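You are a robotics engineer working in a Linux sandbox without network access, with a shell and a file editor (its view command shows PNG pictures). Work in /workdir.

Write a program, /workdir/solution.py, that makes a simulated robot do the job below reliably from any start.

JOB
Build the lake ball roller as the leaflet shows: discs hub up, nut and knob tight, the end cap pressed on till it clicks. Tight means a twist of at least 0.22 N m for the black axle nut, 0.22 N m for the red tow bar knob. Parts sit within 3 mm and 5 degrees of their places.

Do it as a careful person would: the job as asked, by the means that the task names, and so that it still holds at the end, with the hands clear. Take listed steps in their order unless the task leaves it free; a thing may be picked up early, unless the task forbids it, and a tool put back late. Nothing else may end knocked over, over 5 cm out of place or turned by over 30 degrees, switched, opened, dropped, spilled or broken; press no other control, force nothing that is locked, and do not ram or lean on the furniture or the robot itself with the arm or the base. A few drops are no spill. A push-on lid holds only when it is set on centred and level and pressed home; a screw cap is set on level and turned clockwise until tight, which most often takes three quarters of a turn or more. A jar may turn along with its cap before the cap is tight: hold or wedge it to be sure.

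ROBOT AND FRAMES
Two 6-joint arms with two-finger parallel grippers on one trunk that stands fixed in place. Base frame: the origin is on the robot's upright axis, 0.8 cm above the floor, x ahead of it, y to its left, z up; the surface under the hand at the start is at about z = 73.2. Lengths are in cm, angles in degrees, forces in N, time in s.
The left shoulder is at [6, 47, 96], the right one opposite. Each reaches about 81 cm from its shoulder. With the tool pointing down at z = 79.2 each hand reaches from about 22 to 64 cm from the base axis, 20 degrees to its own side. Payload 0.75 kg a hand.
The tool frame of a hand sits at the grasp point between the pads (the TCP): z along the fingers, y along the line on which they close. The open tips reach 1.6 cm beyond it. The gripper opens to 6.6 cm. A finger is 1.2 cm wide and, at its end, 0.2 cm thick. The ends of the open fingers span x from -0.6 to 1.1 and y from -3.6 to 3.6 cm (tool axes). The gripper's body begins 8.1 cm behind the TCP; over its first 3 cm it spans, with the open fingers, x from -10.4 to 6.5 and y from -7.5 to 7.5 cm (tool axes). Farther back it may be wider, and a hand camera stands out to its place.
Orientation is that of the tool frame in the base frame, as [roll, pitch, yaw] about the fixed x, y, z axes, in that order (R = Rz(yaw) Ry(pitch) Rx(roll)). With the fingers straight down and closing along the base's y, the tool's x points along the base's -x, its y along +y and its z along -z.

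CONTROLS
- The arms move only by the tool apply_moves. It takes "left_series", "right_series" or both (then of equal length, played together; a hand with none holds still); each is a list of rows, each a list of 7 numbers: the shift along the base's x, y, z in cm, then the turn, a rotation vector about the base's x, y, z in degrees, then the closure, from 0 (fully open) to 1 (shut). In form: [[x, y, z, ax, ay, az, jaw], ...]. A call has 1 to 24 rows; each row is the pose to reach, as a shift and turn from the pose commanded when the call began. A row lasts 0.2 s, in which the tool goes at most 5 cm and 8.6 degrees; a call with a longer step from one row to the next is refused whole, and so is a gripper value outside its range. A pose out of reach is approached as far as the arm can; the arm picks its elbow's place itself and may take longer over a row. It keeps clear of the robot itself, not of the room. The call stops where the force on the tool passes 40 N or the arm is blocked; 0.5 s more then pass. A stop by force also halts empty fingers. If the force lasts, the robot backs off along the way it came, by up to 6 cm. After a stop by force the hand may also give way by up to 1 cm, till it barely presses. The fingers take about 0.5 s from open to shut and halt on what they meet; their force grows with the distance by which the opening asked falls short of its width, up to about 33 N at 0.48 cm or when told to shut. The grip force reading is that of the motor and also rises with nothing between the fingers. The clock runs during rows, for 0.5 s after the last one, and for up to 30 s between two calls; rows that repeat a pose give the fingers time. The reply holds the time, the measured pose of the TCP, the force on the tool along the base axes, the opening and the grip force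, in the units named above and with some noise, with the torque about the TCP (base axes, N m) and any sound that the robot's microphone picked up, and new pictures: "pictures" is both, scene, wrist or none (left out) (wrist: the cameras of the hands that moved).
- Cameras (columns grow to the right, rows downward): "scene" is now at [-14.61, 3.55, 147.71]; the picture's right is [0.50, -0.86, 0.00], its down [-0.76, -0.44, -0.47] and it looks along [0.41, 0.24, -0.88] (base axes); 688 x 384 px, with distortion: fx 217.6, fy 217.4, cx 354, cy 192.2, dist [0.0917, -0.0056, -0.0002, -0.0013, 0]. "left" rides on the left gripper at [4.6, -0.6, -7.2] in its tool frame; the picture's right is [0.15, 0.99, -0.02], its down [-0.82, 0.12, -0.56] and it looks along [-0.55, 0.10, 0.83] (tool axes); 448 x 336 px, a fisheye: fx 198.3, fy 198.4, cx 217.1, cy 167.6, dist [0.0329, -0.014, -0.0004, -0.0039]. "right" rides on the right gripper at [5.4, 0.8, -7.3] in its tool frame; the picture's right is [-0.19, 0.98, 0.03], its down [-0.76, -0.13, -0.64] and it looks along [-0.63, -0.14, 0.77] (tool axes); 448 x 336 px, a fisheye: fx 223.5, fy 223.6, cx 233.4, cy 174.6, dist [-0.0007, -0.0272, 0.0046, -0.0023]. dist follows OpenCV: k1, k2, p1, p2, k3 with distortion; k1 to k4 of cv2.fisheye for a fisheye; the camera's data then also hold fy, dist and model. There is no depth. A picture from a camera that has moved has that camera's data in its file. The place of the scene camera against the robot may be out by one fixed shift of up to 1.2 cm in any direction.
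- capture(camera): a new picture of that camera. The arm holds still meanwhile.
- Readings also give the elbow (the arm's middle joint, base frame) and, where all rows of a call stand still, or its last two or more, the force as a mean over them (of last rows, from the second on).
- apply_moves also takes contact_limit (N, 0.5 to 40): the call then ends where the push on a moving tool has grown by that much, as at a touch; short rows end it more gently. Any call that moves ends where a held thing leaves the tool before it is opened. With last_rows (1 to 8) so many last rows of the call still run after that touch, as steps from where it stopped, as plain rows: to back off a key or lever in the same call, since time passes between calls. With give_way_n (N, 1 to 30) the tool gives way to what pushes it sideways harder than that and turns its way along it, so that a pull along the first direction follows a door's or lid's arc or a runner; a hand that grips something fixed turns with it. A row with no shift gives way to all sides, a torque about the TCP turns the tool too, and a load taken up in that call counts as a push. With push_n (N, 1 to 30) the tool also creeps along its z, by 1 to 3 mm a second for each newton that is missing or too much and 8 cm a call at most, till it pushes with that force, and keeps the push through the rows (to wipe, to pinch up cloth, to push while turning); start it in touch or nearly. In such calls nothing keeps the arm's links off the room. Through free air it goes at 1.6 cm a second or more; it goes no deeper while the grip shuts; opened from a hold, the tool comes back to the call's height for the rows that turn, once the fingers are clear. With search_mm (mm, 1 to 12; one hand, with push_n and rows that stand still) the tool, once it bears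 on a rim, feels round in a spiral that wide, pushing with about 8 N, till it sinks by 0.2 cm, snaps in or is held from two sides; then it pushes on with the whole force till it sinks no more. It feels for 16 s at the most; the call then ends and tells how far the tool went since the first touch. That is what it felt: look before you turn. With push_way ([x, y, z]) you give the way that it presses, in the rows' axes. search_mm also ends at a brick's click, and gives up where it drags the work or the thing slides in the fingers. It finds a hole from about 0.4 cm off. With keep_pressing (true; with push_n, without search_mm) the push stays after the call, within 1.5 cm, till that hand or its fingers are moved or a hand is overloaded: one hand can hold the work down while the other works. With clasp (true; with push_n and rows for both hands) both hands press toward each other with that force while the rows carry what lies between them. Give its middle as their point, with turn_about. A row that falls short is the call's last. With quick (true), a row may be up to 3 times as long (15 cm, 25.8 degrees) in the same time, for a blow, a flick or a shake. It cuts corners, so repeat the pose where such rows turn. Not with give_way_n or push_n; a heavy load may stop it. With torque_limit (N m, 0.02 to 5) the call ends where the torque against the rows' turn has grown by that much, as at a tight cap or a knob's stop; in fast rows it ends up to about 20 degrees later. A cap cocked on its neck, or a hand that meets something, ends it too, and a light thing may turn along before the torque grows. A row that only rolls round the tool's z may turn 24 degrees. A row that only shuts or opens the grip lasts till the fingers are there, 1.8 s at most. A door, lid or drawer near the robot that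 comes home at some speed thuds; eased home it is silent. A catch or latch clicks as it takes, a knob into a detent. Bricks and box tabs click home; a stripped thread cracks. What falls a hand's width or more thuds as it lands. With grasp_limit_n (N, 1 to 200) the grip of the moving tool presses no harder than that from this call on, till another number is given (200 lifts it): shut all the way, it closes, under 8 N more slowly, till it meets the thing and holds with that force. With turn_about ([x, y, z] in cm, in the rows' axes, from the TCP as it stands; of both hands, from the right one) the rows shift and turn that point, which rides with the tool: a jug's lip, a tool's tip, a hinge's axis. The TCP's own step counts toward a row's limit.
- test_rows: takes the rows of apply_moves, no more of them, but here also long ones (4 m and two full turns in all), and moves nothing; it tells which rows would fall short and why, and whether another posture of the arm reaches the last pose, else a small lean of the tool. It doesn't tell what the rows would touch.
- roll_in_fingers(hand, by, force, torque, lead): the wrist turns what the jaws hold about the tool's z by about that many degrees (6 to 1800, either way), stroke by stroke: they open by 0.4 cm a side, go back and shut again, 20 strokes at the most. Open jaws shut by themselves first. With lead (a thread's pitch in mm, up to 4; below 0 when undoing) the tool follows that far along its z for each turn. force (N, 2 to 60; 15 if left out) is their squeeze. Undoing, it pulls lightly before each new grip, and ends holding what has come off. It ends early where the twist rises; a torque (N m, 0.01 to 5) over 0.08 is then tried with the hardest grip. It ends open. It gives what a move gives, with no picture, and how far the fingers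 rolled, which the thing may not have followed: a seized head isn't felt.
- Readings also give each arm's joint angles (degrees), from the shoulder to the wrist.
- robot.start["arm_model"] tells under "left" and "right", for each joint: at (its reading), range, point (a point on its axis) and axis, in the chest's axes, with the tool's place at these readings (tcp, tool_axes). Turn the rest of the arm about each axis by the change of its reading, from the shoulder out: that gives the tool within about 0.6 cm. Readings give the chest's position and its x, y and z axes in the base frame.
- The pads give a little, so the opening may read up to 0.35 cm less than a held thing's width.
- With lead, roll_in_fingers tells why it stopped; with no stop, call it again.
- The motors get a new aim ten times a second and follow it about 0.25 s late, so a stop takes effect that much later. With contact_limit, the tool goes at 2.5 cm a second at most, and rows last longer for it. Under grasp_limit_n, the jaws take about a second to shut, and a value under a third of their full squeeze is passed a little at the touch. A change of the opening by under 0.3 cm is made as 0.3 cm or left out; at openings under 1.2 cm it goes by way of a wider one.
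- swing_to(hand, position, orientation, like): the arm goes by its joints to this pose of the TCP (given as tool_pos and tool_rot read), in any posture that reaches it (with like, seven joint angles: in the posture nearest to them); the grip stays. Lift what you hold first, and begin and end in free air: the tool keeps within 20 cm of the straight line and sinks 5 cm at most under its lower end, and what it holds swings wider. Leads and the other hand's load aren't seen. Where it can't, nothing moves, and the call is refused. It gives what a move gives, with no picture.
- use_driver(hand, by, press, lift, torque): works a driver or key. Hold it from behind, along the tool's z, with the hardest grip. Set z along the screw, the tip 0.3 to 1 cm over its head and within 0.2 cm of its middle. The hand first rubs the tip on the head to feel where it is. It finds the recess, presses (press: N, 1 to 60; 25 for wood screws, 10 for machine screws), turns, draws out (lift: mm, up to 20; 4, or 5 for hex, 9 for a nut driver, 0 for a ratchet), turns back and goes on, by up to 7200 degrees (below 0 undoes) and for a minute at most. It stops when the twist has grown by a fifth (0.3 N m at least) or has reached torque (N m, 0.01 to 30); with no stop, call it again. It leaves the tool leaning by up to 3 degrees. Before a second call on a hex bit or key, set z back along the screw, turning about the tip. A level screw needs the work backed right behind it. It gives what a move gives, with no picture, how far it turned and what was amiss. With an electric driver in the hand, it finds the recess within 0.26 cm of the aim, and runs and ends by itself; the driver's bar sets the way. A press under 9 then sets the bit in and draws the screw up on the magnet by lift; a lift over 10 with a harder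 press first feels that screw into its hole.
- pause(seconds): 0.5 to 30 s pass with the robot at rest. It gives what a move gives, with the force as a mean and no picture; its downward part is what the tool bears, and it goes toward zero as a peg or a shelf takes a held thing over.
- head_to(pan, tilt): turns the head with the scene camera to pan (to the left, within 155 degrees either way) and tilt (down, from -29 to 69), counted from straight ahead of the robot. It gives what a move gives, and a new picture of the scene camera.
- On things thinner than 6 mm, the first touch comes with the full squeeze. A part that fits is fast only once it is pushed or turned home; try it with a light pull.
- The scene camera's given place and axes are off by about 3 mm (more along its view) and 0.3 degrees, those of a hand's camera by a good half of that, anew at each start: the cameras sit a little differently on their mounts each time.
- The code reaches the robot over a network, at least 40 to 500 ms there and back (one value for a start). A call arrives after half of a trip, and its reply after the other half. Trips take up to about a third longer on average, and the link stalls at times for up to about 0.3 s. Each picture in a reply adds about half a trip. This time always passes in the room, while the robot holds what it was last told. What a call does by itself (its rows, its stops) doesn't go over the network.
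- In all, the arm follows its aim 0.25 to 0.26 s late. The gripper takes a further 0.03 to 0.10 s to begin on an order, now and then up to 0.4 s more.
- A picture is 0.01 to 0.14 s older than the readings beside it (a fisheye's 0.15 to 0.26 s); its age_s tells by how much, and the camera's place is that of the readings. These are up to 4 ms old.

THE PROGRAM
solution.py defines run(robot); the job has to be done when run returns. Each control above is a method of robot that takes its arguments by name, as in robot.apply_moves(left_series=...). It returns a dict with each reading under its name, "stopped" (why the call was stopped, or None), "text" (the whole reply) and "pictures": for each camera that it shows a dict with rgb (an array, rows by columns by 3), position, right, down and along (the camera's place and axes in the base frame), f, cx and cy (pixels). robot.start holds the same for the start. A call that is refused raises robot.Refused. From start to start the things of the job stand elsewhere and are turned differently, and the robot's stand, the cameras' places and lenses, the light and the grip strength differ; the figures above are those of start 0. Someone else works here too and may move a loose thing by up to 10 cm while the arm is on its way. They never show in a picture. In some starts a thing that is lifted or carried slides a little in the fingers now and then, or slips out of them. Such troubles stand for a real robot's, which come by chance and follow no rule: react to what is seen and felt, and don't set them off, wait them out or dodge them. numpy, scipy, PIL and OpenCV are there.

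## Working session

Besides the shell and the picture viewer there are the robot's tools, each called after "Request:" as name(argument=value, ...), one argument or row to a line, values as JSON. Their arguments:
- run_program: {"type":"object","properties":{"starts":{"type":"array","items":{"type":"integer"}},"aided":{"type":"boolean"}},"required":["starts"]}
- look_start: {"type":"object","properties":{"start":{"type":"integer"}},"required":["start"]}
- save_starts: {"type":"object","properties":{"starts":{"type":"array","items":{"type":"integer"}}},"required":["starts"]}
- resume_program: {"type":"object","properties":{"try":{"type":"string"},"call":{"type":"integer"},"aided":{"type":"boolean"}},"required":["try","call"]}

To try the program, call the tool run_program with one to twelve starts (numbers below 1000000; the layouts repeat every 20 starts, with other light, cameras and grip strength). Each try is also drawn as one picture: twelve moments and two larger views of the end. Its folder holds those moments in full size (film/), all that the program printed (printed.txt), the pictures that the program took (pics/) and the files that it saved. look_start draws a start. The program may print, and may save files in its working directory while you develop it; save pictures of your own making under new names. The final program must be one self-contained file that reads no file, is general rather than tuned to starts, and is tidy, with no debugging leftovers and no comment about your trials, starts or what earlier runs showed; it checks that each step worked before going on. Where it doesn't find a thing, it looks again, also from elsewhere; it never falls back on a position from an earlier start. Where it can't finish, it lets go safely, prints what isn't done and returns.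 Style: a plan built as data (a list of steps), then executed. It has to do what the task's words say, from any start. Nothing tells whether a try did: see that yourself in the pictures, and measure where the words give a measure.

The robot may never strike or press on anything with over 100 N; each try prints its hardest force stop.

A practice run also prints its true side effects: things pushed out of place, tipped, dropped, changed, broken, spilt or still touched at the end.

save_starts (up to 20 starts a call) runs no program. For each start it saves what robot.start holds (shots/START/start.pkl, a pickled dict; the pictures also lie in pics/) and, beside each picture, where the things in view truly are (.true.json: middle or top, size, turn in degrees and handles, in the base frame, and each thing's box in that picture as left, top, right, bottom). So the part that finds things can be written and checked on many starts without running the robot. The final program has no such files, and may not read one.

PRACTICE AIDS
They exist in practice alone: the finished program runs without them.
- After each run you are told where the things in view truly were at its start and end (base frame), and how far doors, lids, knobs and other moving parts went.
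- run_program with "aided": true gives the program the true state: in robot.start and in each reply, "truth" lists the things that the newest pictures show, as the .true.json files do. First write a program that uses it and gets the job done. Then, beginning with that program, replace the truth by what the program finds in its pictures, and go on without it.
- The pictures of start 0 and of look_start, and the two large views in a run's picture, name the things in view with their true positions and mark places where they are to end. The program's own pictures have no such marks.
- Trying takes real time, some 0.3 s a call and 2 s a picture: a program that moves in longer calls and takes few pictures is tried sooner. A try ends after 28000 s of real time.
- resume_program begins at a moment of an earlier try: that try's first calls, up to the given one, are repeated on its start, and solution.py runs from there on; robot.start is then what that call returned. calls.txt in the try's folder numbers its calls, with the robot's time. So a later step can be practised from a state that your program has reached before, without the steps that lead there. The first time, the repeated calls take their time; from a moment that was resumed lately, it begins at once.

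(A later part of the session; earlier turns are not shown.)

```bash
cd /workdir && cat src/e_hand.py src/g_plan.py
```

```text
# ---------------------------------------------------------------------------------------------
# Moving a hand
# ---------------------------------------------------------------------------------------------

class Trouble(Exception):
    """A step did not work."""


class Hand:
    """Drives one arm. Its joints trail their command by friction, which is learnt and made up for."""

    OPEN = 6.6
    TRAIL = np.array([0.16, 0.8, 0.5, 0.18, 0.25, 0.22])
    DROOP = np.array([0.0, 0.3, 0.4, 0.0, 0.0, 0.0])
    DROOP_PER_NM = np.array([0.0, 0.1, 0.0, 0.0, 0.0, 0.0])

    def __init__(self, robot, name):
        self.robot, self.name = robot, name
        self.arm = Arm(name, np.add(robot.start['chest position'], robot.start['arm_model'][name]['point'][1]))
        self.aim, self.jaw, self.load, self.lost, self.heard = None, 0.0, None, None, ''
        self.way_out = None     # pose to go straight back to from a tight place
        self.read(robot.start)
        self.way = np.ones(6)
        self.learnt = {1: np.zeros(6), -1: np.zeros(6)}
        self.regain()

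    def read(self, reply):
        self.reply = reply
        self.heard += str(reply.get('heard') or '')
        axes = Rotation.from_euler('xyz', reply[self.name + '_tool_rot'], degrees=True).as_matrix()
        self.q = self.arm.read_joints(pose_of(reply[self.name + '_tool_pos'], axes))
        self.width = reply[self.name + '_width']

    @property
    def pose(self):
        return self.arm.true_pose(self.q)

    @property
    def azimuth(self):
        return heading(self.pose[:, 1]) + 90

    @property
    def twist(self):
        """Torque against a clockwise turn about the vertical: the mean of two ways to read it."""
        moment, along = np.array(self.reply[self.name + '_moment']), self.pose[:3, 2]
        return (moment[2] + moment @ along / along[2]) / 2

    @property
    def clicked(self):
        return 'click' in self.heard or 'snap' in self.heard

    @property
    def lag(self):
        return wrap(self.q - self.arm.read_joints(self.aim))

    def usual_lag(self, q, way):
        learnt = np.where(way > 0, self.learnt[1], self.learnt[-1])
        return self.DROOP + self.DROOP_PER_NM * self.arm.levers(q)[1] - way * self.TRAIL + learnt

    def send(self, aims, picture=False, **options):
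        """Plays commanded poses, one a row. Returns why it stopped early, or None."""
        poses = [self.aim]
        for aim in aims:
            last = poses[-1]
            shift, turn = aim[:3, 3] - last[:3, 3], rot_vector(aim[:3, :3] @ last[:3, :3].T)
            parts = 1 + int(max(np.linalg.norm(shift) / 4.9, np.linalg.norm(turn) / 8.4))
            poses += [pose_of(last[:3, 3] + shift * t, rot(turn * t) @ last[:3, :3]) for t in np.arange(1, parts + 1) / parts]
        poses = poses[1:]
        while poses:
            count = 1
            while count < min(24, len(poses)) and np.linalg.norm(rot_vector(poses[count][:3, :3] @ self.aim[:3, :3].T)) < 150:
                count += 1
            batch, poses = poses[:count], poses[count:]
            rows = [[*(p[:3, 3] - self.aim[:3, 3]), *rot_vector(p[:3, :3] @ self.aim[:3, :3].T), self.jaw] for p in batch]
            extra = {'pictures': 'wrist'} if picture and not poses else {}
            self.read(self.robot.apply_moves(**{self.name + '_series': np.array(rows).tolist()}, **options, **extra))
            self.aim = batch[-1]
            stopped = self.reply['stopped'] or next((line for line in self.reply if 'out of reach' in line), None)
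            if stopped:
                note('STOP', stopped)
                self.regain()
            if self.load and self.width < self.load.kind.span - 0.9:
                self.lost, self.load = self.load.kind, None
                raise Trouble(f'the {self.lost.name} slipped out of the fingers')
            if stopped:
                return stopped
        return None

    def regain(self):
        """Commands the pose that the tool has, after a call that left the command unknown."""
        q = self.q
        self.aim = self.arm.read_pose(q)
        turn = Rotation.from_matrix(self.aim[:3, :3]).as_euler('xyz', degrees=True)
        self.read(self.robot.swing_to(hand=self.name, position=self.aim[:3, 3].tolist(), orientation=turn.tolist(),
                                      like=np.insert(q, 2, 0).tolist()))

    def follow(self, postures, keep=False, learn=True, hold=1, **options):
        """Goes through joint readings, one a row. With keep, joints that go on as before keep their present lag."""
        way, mark, last = self.way.copy(), self.q.copy(), self.q
        kept, actual = np.full(6, keep), self.lag - self.usual_lag(self.q, self.way)
        run, aims = np.zeros(6), []
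        for q in postures:
            turned = (q - mark) * way < -0.12
            way[turned] *= -1
            mark = np.where(turned | ((q - mark) * way > 0), q, mark)
            run = np.where(turned, 0, run) + (q - last) * way
            kept &= ~turned
            aims.append(self.arm.read_pose(q - self.usual_lag(q, way) - kept * actual))
            last = q
        stopped = self.send(aims + aims[-1:] * hold, **options)
        self.way = way
        if learn and not stopped:
            surprise = np.clip(self.lag - self.usual_lag(self.q, way), -0.8, 0.8) * (run > 1.0)
            for sign, learnt in self.learnt.items():
                learnt += 0.4 * surprise * (way == sign)
        return stopped

    def travel(self, goal, space, **options):
        """Goes to a posture by a way that keeps clear, slower where there is little room."""
        corners = space.route(self.q, goal)
        if corners is None:
            raise Trouble(f'the {self.name} arm finds no clear way')
        postures = [self.q]
        for a, b in zip(corners, corners[1:]):
            length = effort(a, b) + 1e-6
            marks = paces(length, lambda s: np.clip(1.6 * space.clearance(a + (b - a) * s / length), 1.0, 4.5), b is corners[-1])
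            postures += [a + (b - a) * s / length for s in marks]
        stopped = self.follow(postures[1:], **options)
        if stopped:
            back = postures[np.argmin([effort(q, self.q) for q in postures])::-1]
            self.follow(back[:7], learn=False)
            raise Trouble(f'the {self.name} arm was stopped on its way: {stopped}')

    def posture(self, pose):
        q = self.arm.joints(pose, -8)
        if q is None:
            raise Trouble(f'the {self.name} arm cannot reach')
        return q

    def line(self, start, end, pace):
        """Joint readings along the straight way between two true poses."""
        shift, turn = end[:3, 3] - start[:3, 3], rot_vector(end[:3, :3] @ start[:3, :3].T)
        length = max(np.linalg.norm(shift), 0.3 * np.linalg.norm(turn), 1e-6)
        return [self.posture(pose_of(start[:3, 3] + shift * share, rot(turn * share) @ start[:3, :3]))
                for share in paces(length, lambda s: pace, True) / length]

    def slide(self, end, pace=2.0, start=None, **options):
        return self.follow(self.line(self.pose if start is None else start, end, pace), keep=True, **options)

    def sink(self, end, pace, **options):
        """Goes down to a pose along the vertical through it, and stops at a hard touch."""
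        start = shifted(end, (self.pose[2, 3] - end[2, 3]) * UP)
        return self.slide(end, pace, start, learn=False, contact_limit=20, **options)

    def miss(self, pose, point):
        return carry(self.pose, point) - carry(pose, point)

    def settle(self, pose, point, tolerance, rise=1.5):
        """Brings a point of the tool to its place by a run-up from above, repeated until it is near enough."""
        goal, higher = self.posture(pose), self.posture(shifted(pose, 0.5 * UP))
        way = np.where(abs(goal - higher) > 0.03, np.sign(goal - higher), self.way)
        run_up = np.clip(goal - higher, -1, 1) * 2 * rise + way * [0.45, 0.3, 0.3, 0.7, 0.7, 0.7]
        back = self.arm.read_pose(goal - run_up - self.usual_lag(goal, -way))
        lag, offset = self.usual_lag(goal, way), np.zeros(3)
        forth = [self.arm.read_pose(goal - run_up * share - lag) for share in (0.7, 0.45, 0.25, 0.12, 0.04, 0, 0)]
        for attempt in range(4):
            stopped = self.send([shifted(aim, offset) for aim in [back, back] + forth])
            if stopped:
                raise Trouble(f'the {self.name} arm was stopped: {stopped}')
            self.way = way.copy()
            miss = self.miss(pose, point)
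            note('settle', attempt, miss, self.q - goal)
            if np.hypot(*miss[:2]) < tolerance and abs(miss[2]) < 0.1 + tolerance:
                break
            offset = np.clip(offset - miss * (0.9 if attempt == 0 else 0.6), [-0.8, -0.8, -0.4], 0.8)

    def grip(self, width, hold=3, **options):
        self.jaw = float(np.clip(1 - width / self.OPEN, 0, 1))
        return self.send([self.aim] * hold, **options)

    def release(self, width):
        self.load = None
        self.grip(width)

    def withdraw(self, **options):
        way_out, self.way_out = self.way_out, None
        if way_out is not None:
            self.slide(way_out, **options)

    def view(self):
        """The picture of the last reply, or a new one."""
        if self.name not in (self.reply.get('pictures') or {}):
            self.send([self.aim], picture=True)
        return View(self.reply['pictures'][self.name], self.arm, self.q)


def paces(length, limit, gentle_end):
    """Marks along a way, with steps no longer than limit(mark), easing in and out."""
    marks, at = [], 0.0
    while at < length:
        at += min(limit(at), 0.8 + 1.2 * at, (0.08 if gentle_end else 1.5) + 0.5 * (length - at))
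        marks.append(min(at, length))
    return np.array(marks)


# ---------------------------------------------------------------------------------------------
# The leaflet's steps
# ---------------------------------------------------------------------------------------------

@dataclass(frozen=True)
class Step:
    action: Callable
    kind: Kind = None
    rod: str = None

    def __str__(self):
        name = self.action.__name__.replace('_', ' ')
        return f'{name} {self.kind.name} ({self.rod})' if self.kind else name


AXLE_STACK = (BUSH, ORANGE, SPACER, GREEN, SPACER, GREEN, SPACER, GREEN, SPACER, ORANGE, BUSH)
TOW_BAR_STACK = (SLEEVE, BOBBIN, SLEEVE)
PLAN = [
    Step(Job.survey),
    Step(Job.make_room),
    *[Step(Job.thread, kind, 'axle') for kind in AXLE_STACK],
    *[Step(Job.thread, kind, 'tow bar') for kind in TOW_BAR_STACK],
    Step(Job.bridge, BAR, 'axle'),
    Step(Job.screw_on, KNOB, 'tow bar'),
    Step(Job.screw_on, NUT, 'axle'),
    Step(Job.press_on, CAP, 'axle'),
    Step(Job.stand_clear),
]


def run(robot):
    Job(robot).carry_out(PLAN)
```

```bash
cd /workdir && cat src/f_bench.py
```

```text
# ---------------------------------------------------------------------------------------------
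# The bench: looking round, picking up and putting down
# ---------------------------------------------------------------------------------------------

SHOULDER = 22.5                 # height at which the rods narrow to their threaded tips
BAR_TOP = SHOULDER + BAR.height
CAP_DEPTH = 0.85                # how far the tip goes into the cap
THREAD, PITCH = 0.75, 0.125     # way of a nut from the start of its thread to its seat, and in one turn
DETOUR = 130                    # cost of a grasp that only serves to put the part elsewhere
# Cost of each lean of a grasp; at the first, the hand's camera looks down along the part.
LEANS = {35: 0, 40: 25, 28: 35, 43.5: 50, 48: 60, 20: 80, 10: 140, 0: 145, -15: 155, -30: 165, -40: 175, -50: 190, -58: 240}
PARKED = {'left': pose_of([18, 62, 112], leaning(220, 0)), 'right': pose_of([20, -52, 112], leaning(180, 0))}
OUTLOOKS = {                    # x, y, azimuth and lean of the survey's pictures
    'right': [(42, -26, 180, 0), (36, -8, 100, 25), (42, -30, 0, 30), (38, -18, -50, 20)],
    'left': [(42, 58, 180, 0), (42, 14, 180, 0), (34, 2, -100, 20), (42, 28, -55, 30), (44, 50, -30, 30),
             (40, 64, 60, 30), (42, 36, 30, 30), (38, 14, 0, 25)],
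}
ROBOT = [post((-10, 0), 0, 83.8, 0, 56.4, 140), post((-10, 0), 0, 92, 0, 48, 130)]


@dataclass(eq=False)
class Rod:
    name: str
    along: float                # its place on the frame
    top: float
    stack: list = field(default_factory=list)       # its parts, each with the height of its foot
    offset: np.ndarray = field(default_factory=lambda: np.zeros(3))
    sighted: bool = False
    flats: float = 0.0          # azimuth at which the fingers take its nut
    pad: np.ndarray = None      # point of the tool that is then on its axis
    turns: float = 0.0

    @property
    def level(self):
        """Height of the stack's top."""
        return self.stack[-1][1] + self.stack[-1][0].height if self.stack else 0.8


@dataclass
class Load:
    """A part in the fingers."""
    kind: Kind
    pose: np.ndarray            # in the tool's frame
    width: float                # of the fingers on it
    bank: float = 0.0           # sideways tilt at which it is carried, to reach farther

    @classmethod
    def usual(cls, kind, lean):
        return cls(kind, np.linalg.inv(grasp_pose(kind, np.zeros(3), 0, lean)), kind.span)

    @classmethod
    def between_pads(cls, kind, pose, width):
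        """The pads set a part's axis square to the line on which they close."""
        return cls(kind, turned(pose, np.cross(pose[:3, 2], pose[:3, 2] * [1, 0, 1]) / DEG, carry(pose, kind.height * UP)), width)

    @property
    def foot(self):
        return self.pose[:3, 3]

    @property
    def lean(self):
        """The tool's lean at which the part is upright."""
        return np.arctan2(self.pose[0, 2], -self.pose[2, 2]) / DEG

    @property
    def points(self):
        body = self.kind.body
        outline = lattice((-7.6, 7.6), (-2, 2), (0, 0.8)) if self.kind is BAR else body[::1 + len(body) // 40]
        return carry(self.pose, outline)

    def tipped(self, turn):
        """A fallen part as it will be when the hand's lean has changed by this turn."""
        kind, axes = self.kind.rises_to, leaning(0, self.lean + turn).T @ rot_z(180 * (turn < 0))
        return Load(kind, pose_of(carry(self.pose, self.kind.pivot * UP) - kind.pivot * axes[:, 2], axes), self.width)

    def tool_at(self, foot, azimuth):
        axes = rot(self.bank * rot_z(azimuth)[:, 0]) @ leaning(azimuth, self.lean)
        return pose_of(foot - axes @ self.foot, axes)


@dataclass
class Grasp:
    cost: float = np.inf
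    hand: Hand = None
    thing: Thing = None
    azimuth: float = 0.0
    lean: float = 0.0
    room: float = 0.0
    final: bool = False         # whether the part can be fitted, or a fallen one raised, as it is then held

    def __lt__(self, other):
        return self.cost < other.cost

    @property
    def skew(self):
        """Angle between the fingers and the flat sides of the part."""
        period = self.thing.kind.period
        return wrap(self.azimuth - self.thing.yaw, period) if period else 0.0

    @property
    def tipping(self):
        """The change of lean that raises a fallen part; 0 if the table leaves no room for it."""
        kind = self.thing.kind
        senses = (1, -1) if kind.ends_alike else [np.sign(np.cos((self.azimuth - self.thing.yaw) * DEG))]
        turns = [sense * min(kind.tilt, 90) for sense in senses]
        return next((turn for turn in turns if -50 <= self.lean + turn <= 41 and abs(self.skew) < 1), 0)


def grasp_pose(kind, foot, azimuth, lean):
    """Tool pose at which the part's axis runs through the lowest corner of the pads."""
    axes, side = leaning(azimuth, lean), np.sign(lean)
    forward = side * np.interp(abs(lean), [0, 25], [-0.55, 0.15])
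    height = max(kind.grip, min(kind.height - 0.7, 1.8)) if lean < -52 else kind.grip
    return pose_of(foot + height * UP + forward * rot_z(azimuth)[:, 0] - axes @ [0.45 - 0.55 * side, 0, 1.6], axes)


def opening(kind, room=1.0):
    return min(Hand.OPEN, kind.span + 1.2 + min(room, 1.0) + (kind is BAR))


def strain(q):
    """A cost for postures near the joints' ends, a stretched elbow or a straight wrist."""
    return float(np.sum(np.maximum(0, [20, 12, 28, 20, 24, 15] - np.minimum(q - Arm.LOW, Arm.HIGH - q)) * [1, 1, 2, 1, 2, 1]))


def cramp(room):
    """A cost for having little room."""
    return 60 / min(room, 3) ** 2 if room > 0.15 else np.inf


def blocks(kind, place, foot, yaw):
    if kind.period == 180:
        return [post(place, 0, foot + kind.height, yaw, *2 * abs(kind.body[:, :2]).max(0))]
    if kind in (ORANGE, GREEN):
        return [post(place, kind.radius, foot + 0.4), post(place, kind.span / 2, foot + kind.height)]
    return [post(place, kind.radius, foot + kind.height)]


class Bench:
    def __init__(self, robot):
        self.robot = robot
        self.left, self.right = Hand(robot, 'left'), Hand(robot, 'right')
        self.map = Map([self.left.arm, self.right.arm])
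        self.rods = {'axle': Rod('axle', 2.88, 26.6), 'tow bar': Rod('tow bar', 2.88 - ROD_SPAN, 24.8)}
        self.frame, self.walls, self.stands, self.ground = None, [], [], None
        self.upset = set()      # names of the parts that may have fallen over
        self.awkward = {}       # by kind and lean: the extra cost of fitting a part that is held so

    def on_rod(self, rod, height):
        return carry(self.frame, [rod.along, 0, 0]) * (1 - UP) + (self.map.table + height) * UP + rod.offset

    def seat(self, rod, kind, height):
        """Pose of a part on a rod; the side bar goes on both."""
        axle, tow = (self.on_rod(each, height) for each in self.rods.values())
        if kind is BAR:
            return pose_of((axle + tow) / 2, rot_z(heading(axle - tow)))
        return pose_of(self.on_rod(rod, height), rot_z(rod.flats))

    def wanted(self, kind):
        """How many parts of a kind are neither fitted nor in a hand."""
        used = [part for rod in self.rods.values() for part, _ in rod.stack]
        used += [hand.load.kind for hand in (self.left, self.right) if hand.load]
        return max(kind.count - sum(part.name == kind.name for part in used), 0)

    def loose(self, *kinds):
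        return [thing for kind in kinds or PARTS for thing in self.map.present(kind)[:self.wanted(kind)]]

    def work_posts(self, skip=None):
        """The frame and what is on it. Of the rod to be skipped, only the wide and the low parts."""
        table, yaw = self.map.table, heading(self.frame[:, 0])
        posts = [post(self.frame[:, 3], 0, table + 1.6, yaw, 27, 3)]
        for rod in self.rods.values():
            if rod is not skip:
                posts.append(post(self.on_rod(rod, 0), 0.75, table + rod.top + 0.3))
            for kind, level in rod.stack:
                if rod is not skip or level < rod.level - 3 or kind.radius > 5:
                    posts += blocks(kind, self.seat(rod, kind, 0)[:, 3], table + level, yaw)
        return posts

    def roller_posts(self):
        """The room that the finished roller takes."""
        axle, tow = (self.on_rod(rod, 0) for rod in self.rods.values())
        table = self.map.table
        return [post(axle, ORANGE.radius, table + 20), post((axle + tow) / 2, 0, table + 25, heading(axle - tow), 15.2, 4)]

    def posts(self, skip=None):
        if self.frame is None:
            return ROBOT + [post((60, 20), 0, self.map.table + 28, 0, 44, 110)]
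        posts, loose = ROBOT + self.walls + self.work_posts(skip), self.loose()
        for thing in self.map.things:
            if thing.there and thing is not skip and (thing in loose or thing.credit > 0.8 and thing.kind is not CLAMP):
                posts += blocks(thing.kind, thing.place, self.map.table + thing.rest, thing.yaw)
        return posts

    def go(self, hand, pose, **options):
        goal, load = hand.posture(pose), hand.load
        width, points = (load.width, load.points) if load else (hand.OPEN, ())
        hand.travel(goal, Space(hand.arm, self.posts() + self.stands, self.map.table, width, points), **options)

    def park(self, hand):
        if np.linalg.norm(hand.pose[:3, 3] - PARKED[hand.name][:3, 3]) > 4:
            self.go(hand, PARKED[hand.name])

    def take_in(self, view):
        kinds = [kind for kind in KINDS + FALLEN if kind.name in self.upset or self.wanted(kind) and not kind.tilt]
        self.map.add(view, kinds, [] if self.frame is None else self.work_posts()[1:])
        return view

    def look(self, hand, pose):
        self.go(hand, pose, hold=2, picture=True)
        return self.take_in(hand.view())

    def view(self, hand):
        view = hand.view()
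        view.sort_colours(self.map.table)
        return view

    def look_round(self, enough=lambda: False):
        """Pictures from the head and from both hands, all over the table or until there are enough."""
        for hand in (self.left, self.right):
            hand.jaw = 0
            self.park(hand)
        scene = self.take_in(View(self.robot.head_to(pan=18, tilt=52)['pictures']['scene']))
        for hand in (self.right, self.left):
            for x, y, azimuth, lean in OUTLOOKS[hand.name]:
                if not enough():
                    self.look(hand, pose_of([x, y, 110], leaning(azimuth, lean)))
            self.park(self.right)
        return scene

    def survey(self):
        """Finds the frame, the parts and what else is in the way. The table reaches at least as far as the parts."""
        scene = self.look_round()
        if self.map.frame() is None:
            raise Trouble('the frame is not found')
        self.frame = self.map.frame()
        self.walls, self.stands = self.find_walls(scene), self.guess_stands()
        sure = [thing for thing in self.loose(*KINDS) if thing.credit > 1]
        feet = [ring(1.5 if t.kind is BAR else t.kind.radius, 0)[:, :2] + t.place for t in sure]
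        self.ground = cv2.convexHull(np.vstack(feet).astype('f4'))

    def find_walls(self, scene):
        """The leaflet and the walls: wide, light areas that hide the table's wood behind the frame and the parts."""
        xs, ys = np.arange(self.frame[0, 3] + 9, 110), self.frame[1, 3] + np.arange(-16, 104)
        spots = np.stack(np.meshgrid(xs, ys, [self.map.table]), -1)[:, :, 0]
        hidden = scene.sample(~scene.wood & ~scene.colours['black'][-1], scene.project(spots)) > 0.5
        for thing in self.loose():
            hidden &= np.linalg.norm(spots[..., :2] - thing.place, axis=2) > thing.kind.radius + 1
        hidden = cv2.morphologyEx(hidden.astype('u1'), cv2.MORPH_CLOSE, np.ones((3, 3)))
        hidden = cv2.morphologyEx(hidden, cv2.MORPH_OPEN, np.ones((15, 15)))
        bands = []
        for y, front in [(y, xs[row.argmax()]) for y, row in zip(ys, hidden) if row.any()]:
            if not bands or y - bands[-1][-1][1] > 1.5 or abs(front - bands[-1][0][0]) > 3:
                bands.append([])
            bands[-1].append((front, y))
        return [post((min(band)[0] + 20, np.mean(band, 0)[1]), 1.5, self.map.table + 29, 0, 38, len(band)) for band in bands]

    def guess_stands(self):
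        """Where the wooden stands under the side bar and the sleeves may be."""
        sleeves, table = [t.place for t in self.loose(SLEEVE)], self.map.table
        posts = [post(t.place, 2, table + BAR.rest, t.yaw, 7, 6) for t in self.loose(BAR)]
        if sleeves:
            posts.append(post(np.mean(sleeves, 0), 2, table + 3.2, heading(self.frame[:, 0]), 9, 4))
        return posts

    def grasps(self, hand, thing, posts, leans=LEANS):
        """Ways for a hand to take a thing, the best first."""
        kind, foot = thing.kind, self.map.pose(thing)[:3, 3]
        space = Space(hand.arm, posts, self.map.table, opening(kind, 0.3))
        stands = [[*p[:-1], 1e3] for p in self.stands if not thing.rest]
        options = [Grasp()]
        for lean in leans:
            least = LEANS.get(lean, 0)
            if kind.tilt or hand is self.right:
                least = 0.4 * least + DETOUR * (not kind.tilt)
            else:
                least += self.awkward.get((kind, lean), 0)
            for azimuth in thing.yaw + np.arange(0, 360, 6) if least + 20 < min(options).cost else ():
                grasp, tool = Grasp(least, hand, thing, azimuth, lean), grasp_pose(kind, foot, azimuth, lean)
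                low = hand.arm.joints(tool) if abs(grasp.skew) < 25 else None
                high = None if low is None else hand.arm.joints(shifted(tool, 6 * UP))
                if high is None:
                    continue
                if abs(grasp.skew) > 1 or kind.tilt and not grasp.tipping:
                    grasp.cost = max(least, DETOUR) + 20 + 2 * abs(grasp.skew)
                grasp.final = grasp.cost < DETOUR
                if stands:
                    grasp.cost += 25 * max(0, 1 - distances(carry(tool, space.points[:24]), stands).min())
                grasp.cost += max(strain(low), strain(high)) + 0.2 * effort(high, hand.q)
                grasp.cost += 150 * sum(abs(wrap(azimuth - tried)) < 25 for tried in thing.missed)
                if grasp.cost < min(options).cost + 30:
                    grasp.room = min(space.clearance(q, True) for q in (low, (low + high) / 2, high))
                    grasp.cost += cramp(grasp.room)
                    options.append(grasp)
        return sorted(options)

    def best_grasp(self, thing, posts):
        best = self.grasps(self.left, thing, posts)[0]
        return best if best.cost < DETOUR else min(best, self.grasps(self.right, thing, posts)[0])

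    def pick(self, grasp):
        """Takes a thing from the table, if it is still to be had there."""
        hand, thing, kind = grasp.hand, grasp.thing, grasp.thing.kind
        skew, tipping, width = grasp.skew, grasp.tipping, opening(kind, grasp.room)
        in_sight = grasp.lean >= 0 and not kind.tilt
        note('pick', hand.name, kind.name, thing.place, np.array([grasp.cost, grasp.azimuth, grasp.lean, grasp.room, skew, kind.tilt, tipping]))
        hand.jaw = 1 - width / hand.OPEN
        planned = self.map.pose(thing)
        view = self.look(hand, shifted(grasp_pose(kind, planned[:3, 3], grasp.azimuth, grasp.lean), 6 * UP))
        if thing.kind is not kind or kind.tilt and not kind.ends_alike and abs(wrap(thing.yaw - heading(planned[:, 0]))) > 90:
            return
        seen = view.inspect(kind, self.map.pose(thing), 1.3) if thing.there else None
        if seen is None and thing.there and thing.rest:
            thing.rest = 0
            seen = view.inspect(kind, self.map.pose(thing), 1.8)
        if seen is None:
            thing.there = False
            self.upset.add(kind.name)
            self.take_in(hand.view())
            return
        twist = wrap(heading(seen[:, 0]) + skew - grasp.azimuth, kind.period) if kind.period else 0
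        if abs(twist) > 10 or gap(seen[:, 3], planned[:, 3]) > 0.8:
            self.map.move(thing, seen)
            return
        foot = np.r_[seen[:2, 3], self.map.table + thing.rest]
        tool = grasp_pose(kind, foot, grasp.azimuth + twist, grasp.lean)
        hand.way_out = shifted(tool, 6 * UP)
        thing.missed.append(grasp.azimuth)
        hand.slide(tool)
        miss = hand.miss(tool, FINGER_TIP)
        note('down', miss)
        if np.linalg.norm(miss) < 0.8:
            resting = np.clip(miss[2], 0, max(0.4 - thing.rest - kind.grip, 0))     # the tips may be on the table
            if np.hypot(*miss[:2]) > 0.25 or abs(miss[2] - resting) > 0.2:
                hand.settle(shifted(tool, resting * UP), FINGER_TIP, 0.15)
            hand.grip(0, picture=in_sight)
            note('grip', hand.width)
        taken = pose_of(foot, seen[:3, :3])
        if in_sight:
            taken = self.view(hand).inspect(kind, taken, 0.9)
        if taken is None or not -0.6 < hand.width - kind.span < 0.3 + 0.05 * abs(skew):
            hand.grip(width)
            hand.withdraw(hold=2, picture=True)
            self.upset.add(kind.name)
            thing.there = self.take_in(hand.view()).inspect(thing.kind, self.map.pose(thing), 1.3) is not None
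            return
        thing.there = False
        hand.load = Load.between_pads(kind, np.linalg.inv(hand.pose) @ taken, hand.width)
        if tipping:
            hand.load = hand.load.tipped(tipping)
        hand.withdraw()

    def regard(self, hand):
        """Measures anew how the part sits in the fingers. Returns how far it has moved; without end if it is not recognised."""
        view, load, kind = self.view(hand), hand.load, hand.load.kind
        starts = [hand.pose @ load.pose @ pose_of(rise * UP, rot_y(pitch)) for rise in np.arange(0, kind.grip - kind.height, -0.4)
                  for pitch in (range(-15, 16, 3) if kind is BAR else [0])]
        pose, support = view.fit_face(kind.face, view.seek_face(kind.face, starts, 0.6), 0.5, 3 * bool(kind.period), 5 * (kind is BAR))
        pose = np.linalg.inv(hand.pose) @ pose
        note('regard', (np.linalg.inv(load.pose) @ pose)[:3, 3], support, hand.width - load.width)
        if support < 0.5:
            return np.inf
        shift, top = (pose - load.pose)[:3, 3], carry(pose, kind.height * UP)
        ahead, lever = shift @ np.cross([0, 1, 0], pose[:3, 2]), (top - FINGER_TIP) @ pose[:3, 2] - 0.6
        pivoted = kind is SLEEVE and lever > 2 and abs(ahead) > 0.06
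        load.pose = turned(pose, [0, np.arctan(ahead / lever) / DEG * pivoted, 0], top)
        return np.linalg.norm(shift)

    def free_spot(self, hand):
        """How to set the load down on a clear place from which the left hand can always take it."""
        load, options = hand.load, [Grasp()]
        posts, later = self.posts(), self.posts() + self.roller_posts()
        spots = np.array([[x, y, self.map.table] for x in np.arange(24, 66, 1.5) for y in np.arange(-22, 80, 1.5)
                          if cv2.pointPolygonTest(self.ground, (x, y), True) > min(load.kind.radius, 2.5) + 0.5])
        room = distances(spots, [[*p[:-1], 1e3] for p in later + self.stands]).min(1) - load.kind.radius
        reach = np.array([np.hypot(*(spots - each.arm.shoulder)[:, :2].T) for each in (self.left, hand)])
        shelter = np.minimum(distances(spots, self.roller_posts() + ROBOT).min(1), 12)
        rank = np.maximum(reach.max(0), 58) - np.minimum(reach.min(0), 30) - 3 * np.minimum(room, 5) - shelter
        rank[room < 1.2] = np.inf
        while len(options) < 25 and np.isfinite(rank.min()) and min(options).cost > 60 + DETOUR * (hand is self.right):
            spot = spots[rank.argmin()]
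            rank[np.linalg.norm(spots - spot, axis=1) < 2.5] = np.inf
            grasp = self.grasps(hand, Thing(load.kind, spot[:2], heading(spot - self.left.arm.shoulder) + 30, 0), posts, [load.lean])[0]
            if grasp.cost < np.inf:
                grasp.thing.yaw = heading((load.tool_at(spot, grasp.azimuth) @ load.pose)[:, 0])
                again = self.grasps(self.left, grasp.thing, later, list(LEANS)[:5])[0]
                grasp.cost += again.cost if again.final else np.inf
            options.append(grasp)
        if min(options).cost == np.inf:
            raise Trouble(f'there is no room for the {load.kind.name}')
        return min(options)

    def put_down(self, hand):
        hand.load.bank = 0
        load, grasp = hand.load, self.free_spot(hand)
        spot = self.map.pose(grasp.thing)[:3, 3]
        in_sight = load.lean > 0 and not load.kind.tilt
        self.go(hand, load.tool_at(spot + 5 * UP, grasp.azimuth), picture=in_sight)
        if in_sight:
            self.regard(hand)
        hand.way_out = load.tool_at(spot + 6 * UP, grasp.azimuth)
        hand.slide(load.tool_at(spot - 0.1 * UP, grasp.azimuth), 1.5, learn=False)
        placed = hand.pose @ load.pose
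        note('put', spot, placed[:3, 3], np.array([grasp.cost, grasp.azimuth, grasp.room]))
        hand.release(opening(load.kind, grasp.room))
        self.map.move(grasp.thing, placed)
        hand.withdraw()

    def choose(self, things):
        """The best grasp of one of these things or, where there is none, of the neighbour that may be in the way."""
        best = min(self.best_grasp(thing, self.posts(thing)) for thing in things)
        if best.cost > 600:
            fixed = ROBOT + self.walls + self.work_posts()
            free = min(self.best_grasp(thing, fixed) for thing in things)
            if free.cost > best.cost - 200 or free.cost == np.inf:
                return best
            tool = grasp_pose(free.thing.kind, self.map.pose(free.thing)[:3, 3], free.azimuth, free.lean)
            points = carry(tool, hand_points(opening(free.thing.kind)))
            neighbour = min((t for t in self.loose() if t is not free.thing), default=free.thing,
                            key=lambda t: distances(points, blocks(t.kind, t.place, self.map.table + t.rest, t.yaw)).min())
            return min(best, self.best_grasp(neighbour, self.posts(neighbour)))
        return best

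    def shift(self, grasp):
        """Moves a thing to a better place."""
        if grasp.hand is self.right:
            self.park(self.left)
        self.pick(grasp)
        if grasp.hand.load:
            self.put_down(grasp.hand)
        self.park(self.right)

    def make_room(self):
        """Moves parts away from where the growing roller would bar the way to them."""
        fixed = ROBOT + self.walls + self.work_posts()

        def hemmed(thing):
            later = self.best_grasp(thing, fixed + self.roller_posts()).cost
            return later > DETOUR and later > self.best_grasp(thing, fixed).cost + 60

        known = {}
        for _ in range(12):
            known.update({thing: hemmed(thing) for thing in self.loose() if thing not in known})
            things = [thing for thing in self.loose() if known[thing]]
            grasp = self.choose(things) if things else Grasp()
            if grasp.cost == np.inf:
                return
            self.shift(grasp)

    def fetch(self, kind):
        """Gets a part of this kind into the left hand."""
        for _ in range(10):
            if not self.loose(kind):
                self.upset.add(kind.name)
                self.look_round(lambda: self.loose(kind))
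            if not self.loose(kind):
                raise Trouble(f'no {kind.name} is found')
            grasp = self.choose(self.loose(kind))
            if grasp.cost == np.inf:
                for thing in self.loose(kind):
                    thing.there = False
                raise Trouble(f'the {kind.name} is out of reach')
            if grasp.final and grasp.thing.kind is kind:
                self.pick(grasp)
            else:
                self.shift(grasp)
            if self.left.load:
                return self.left.load
        raise Trouble(f'the {kind.name} cannot be picked up')
```

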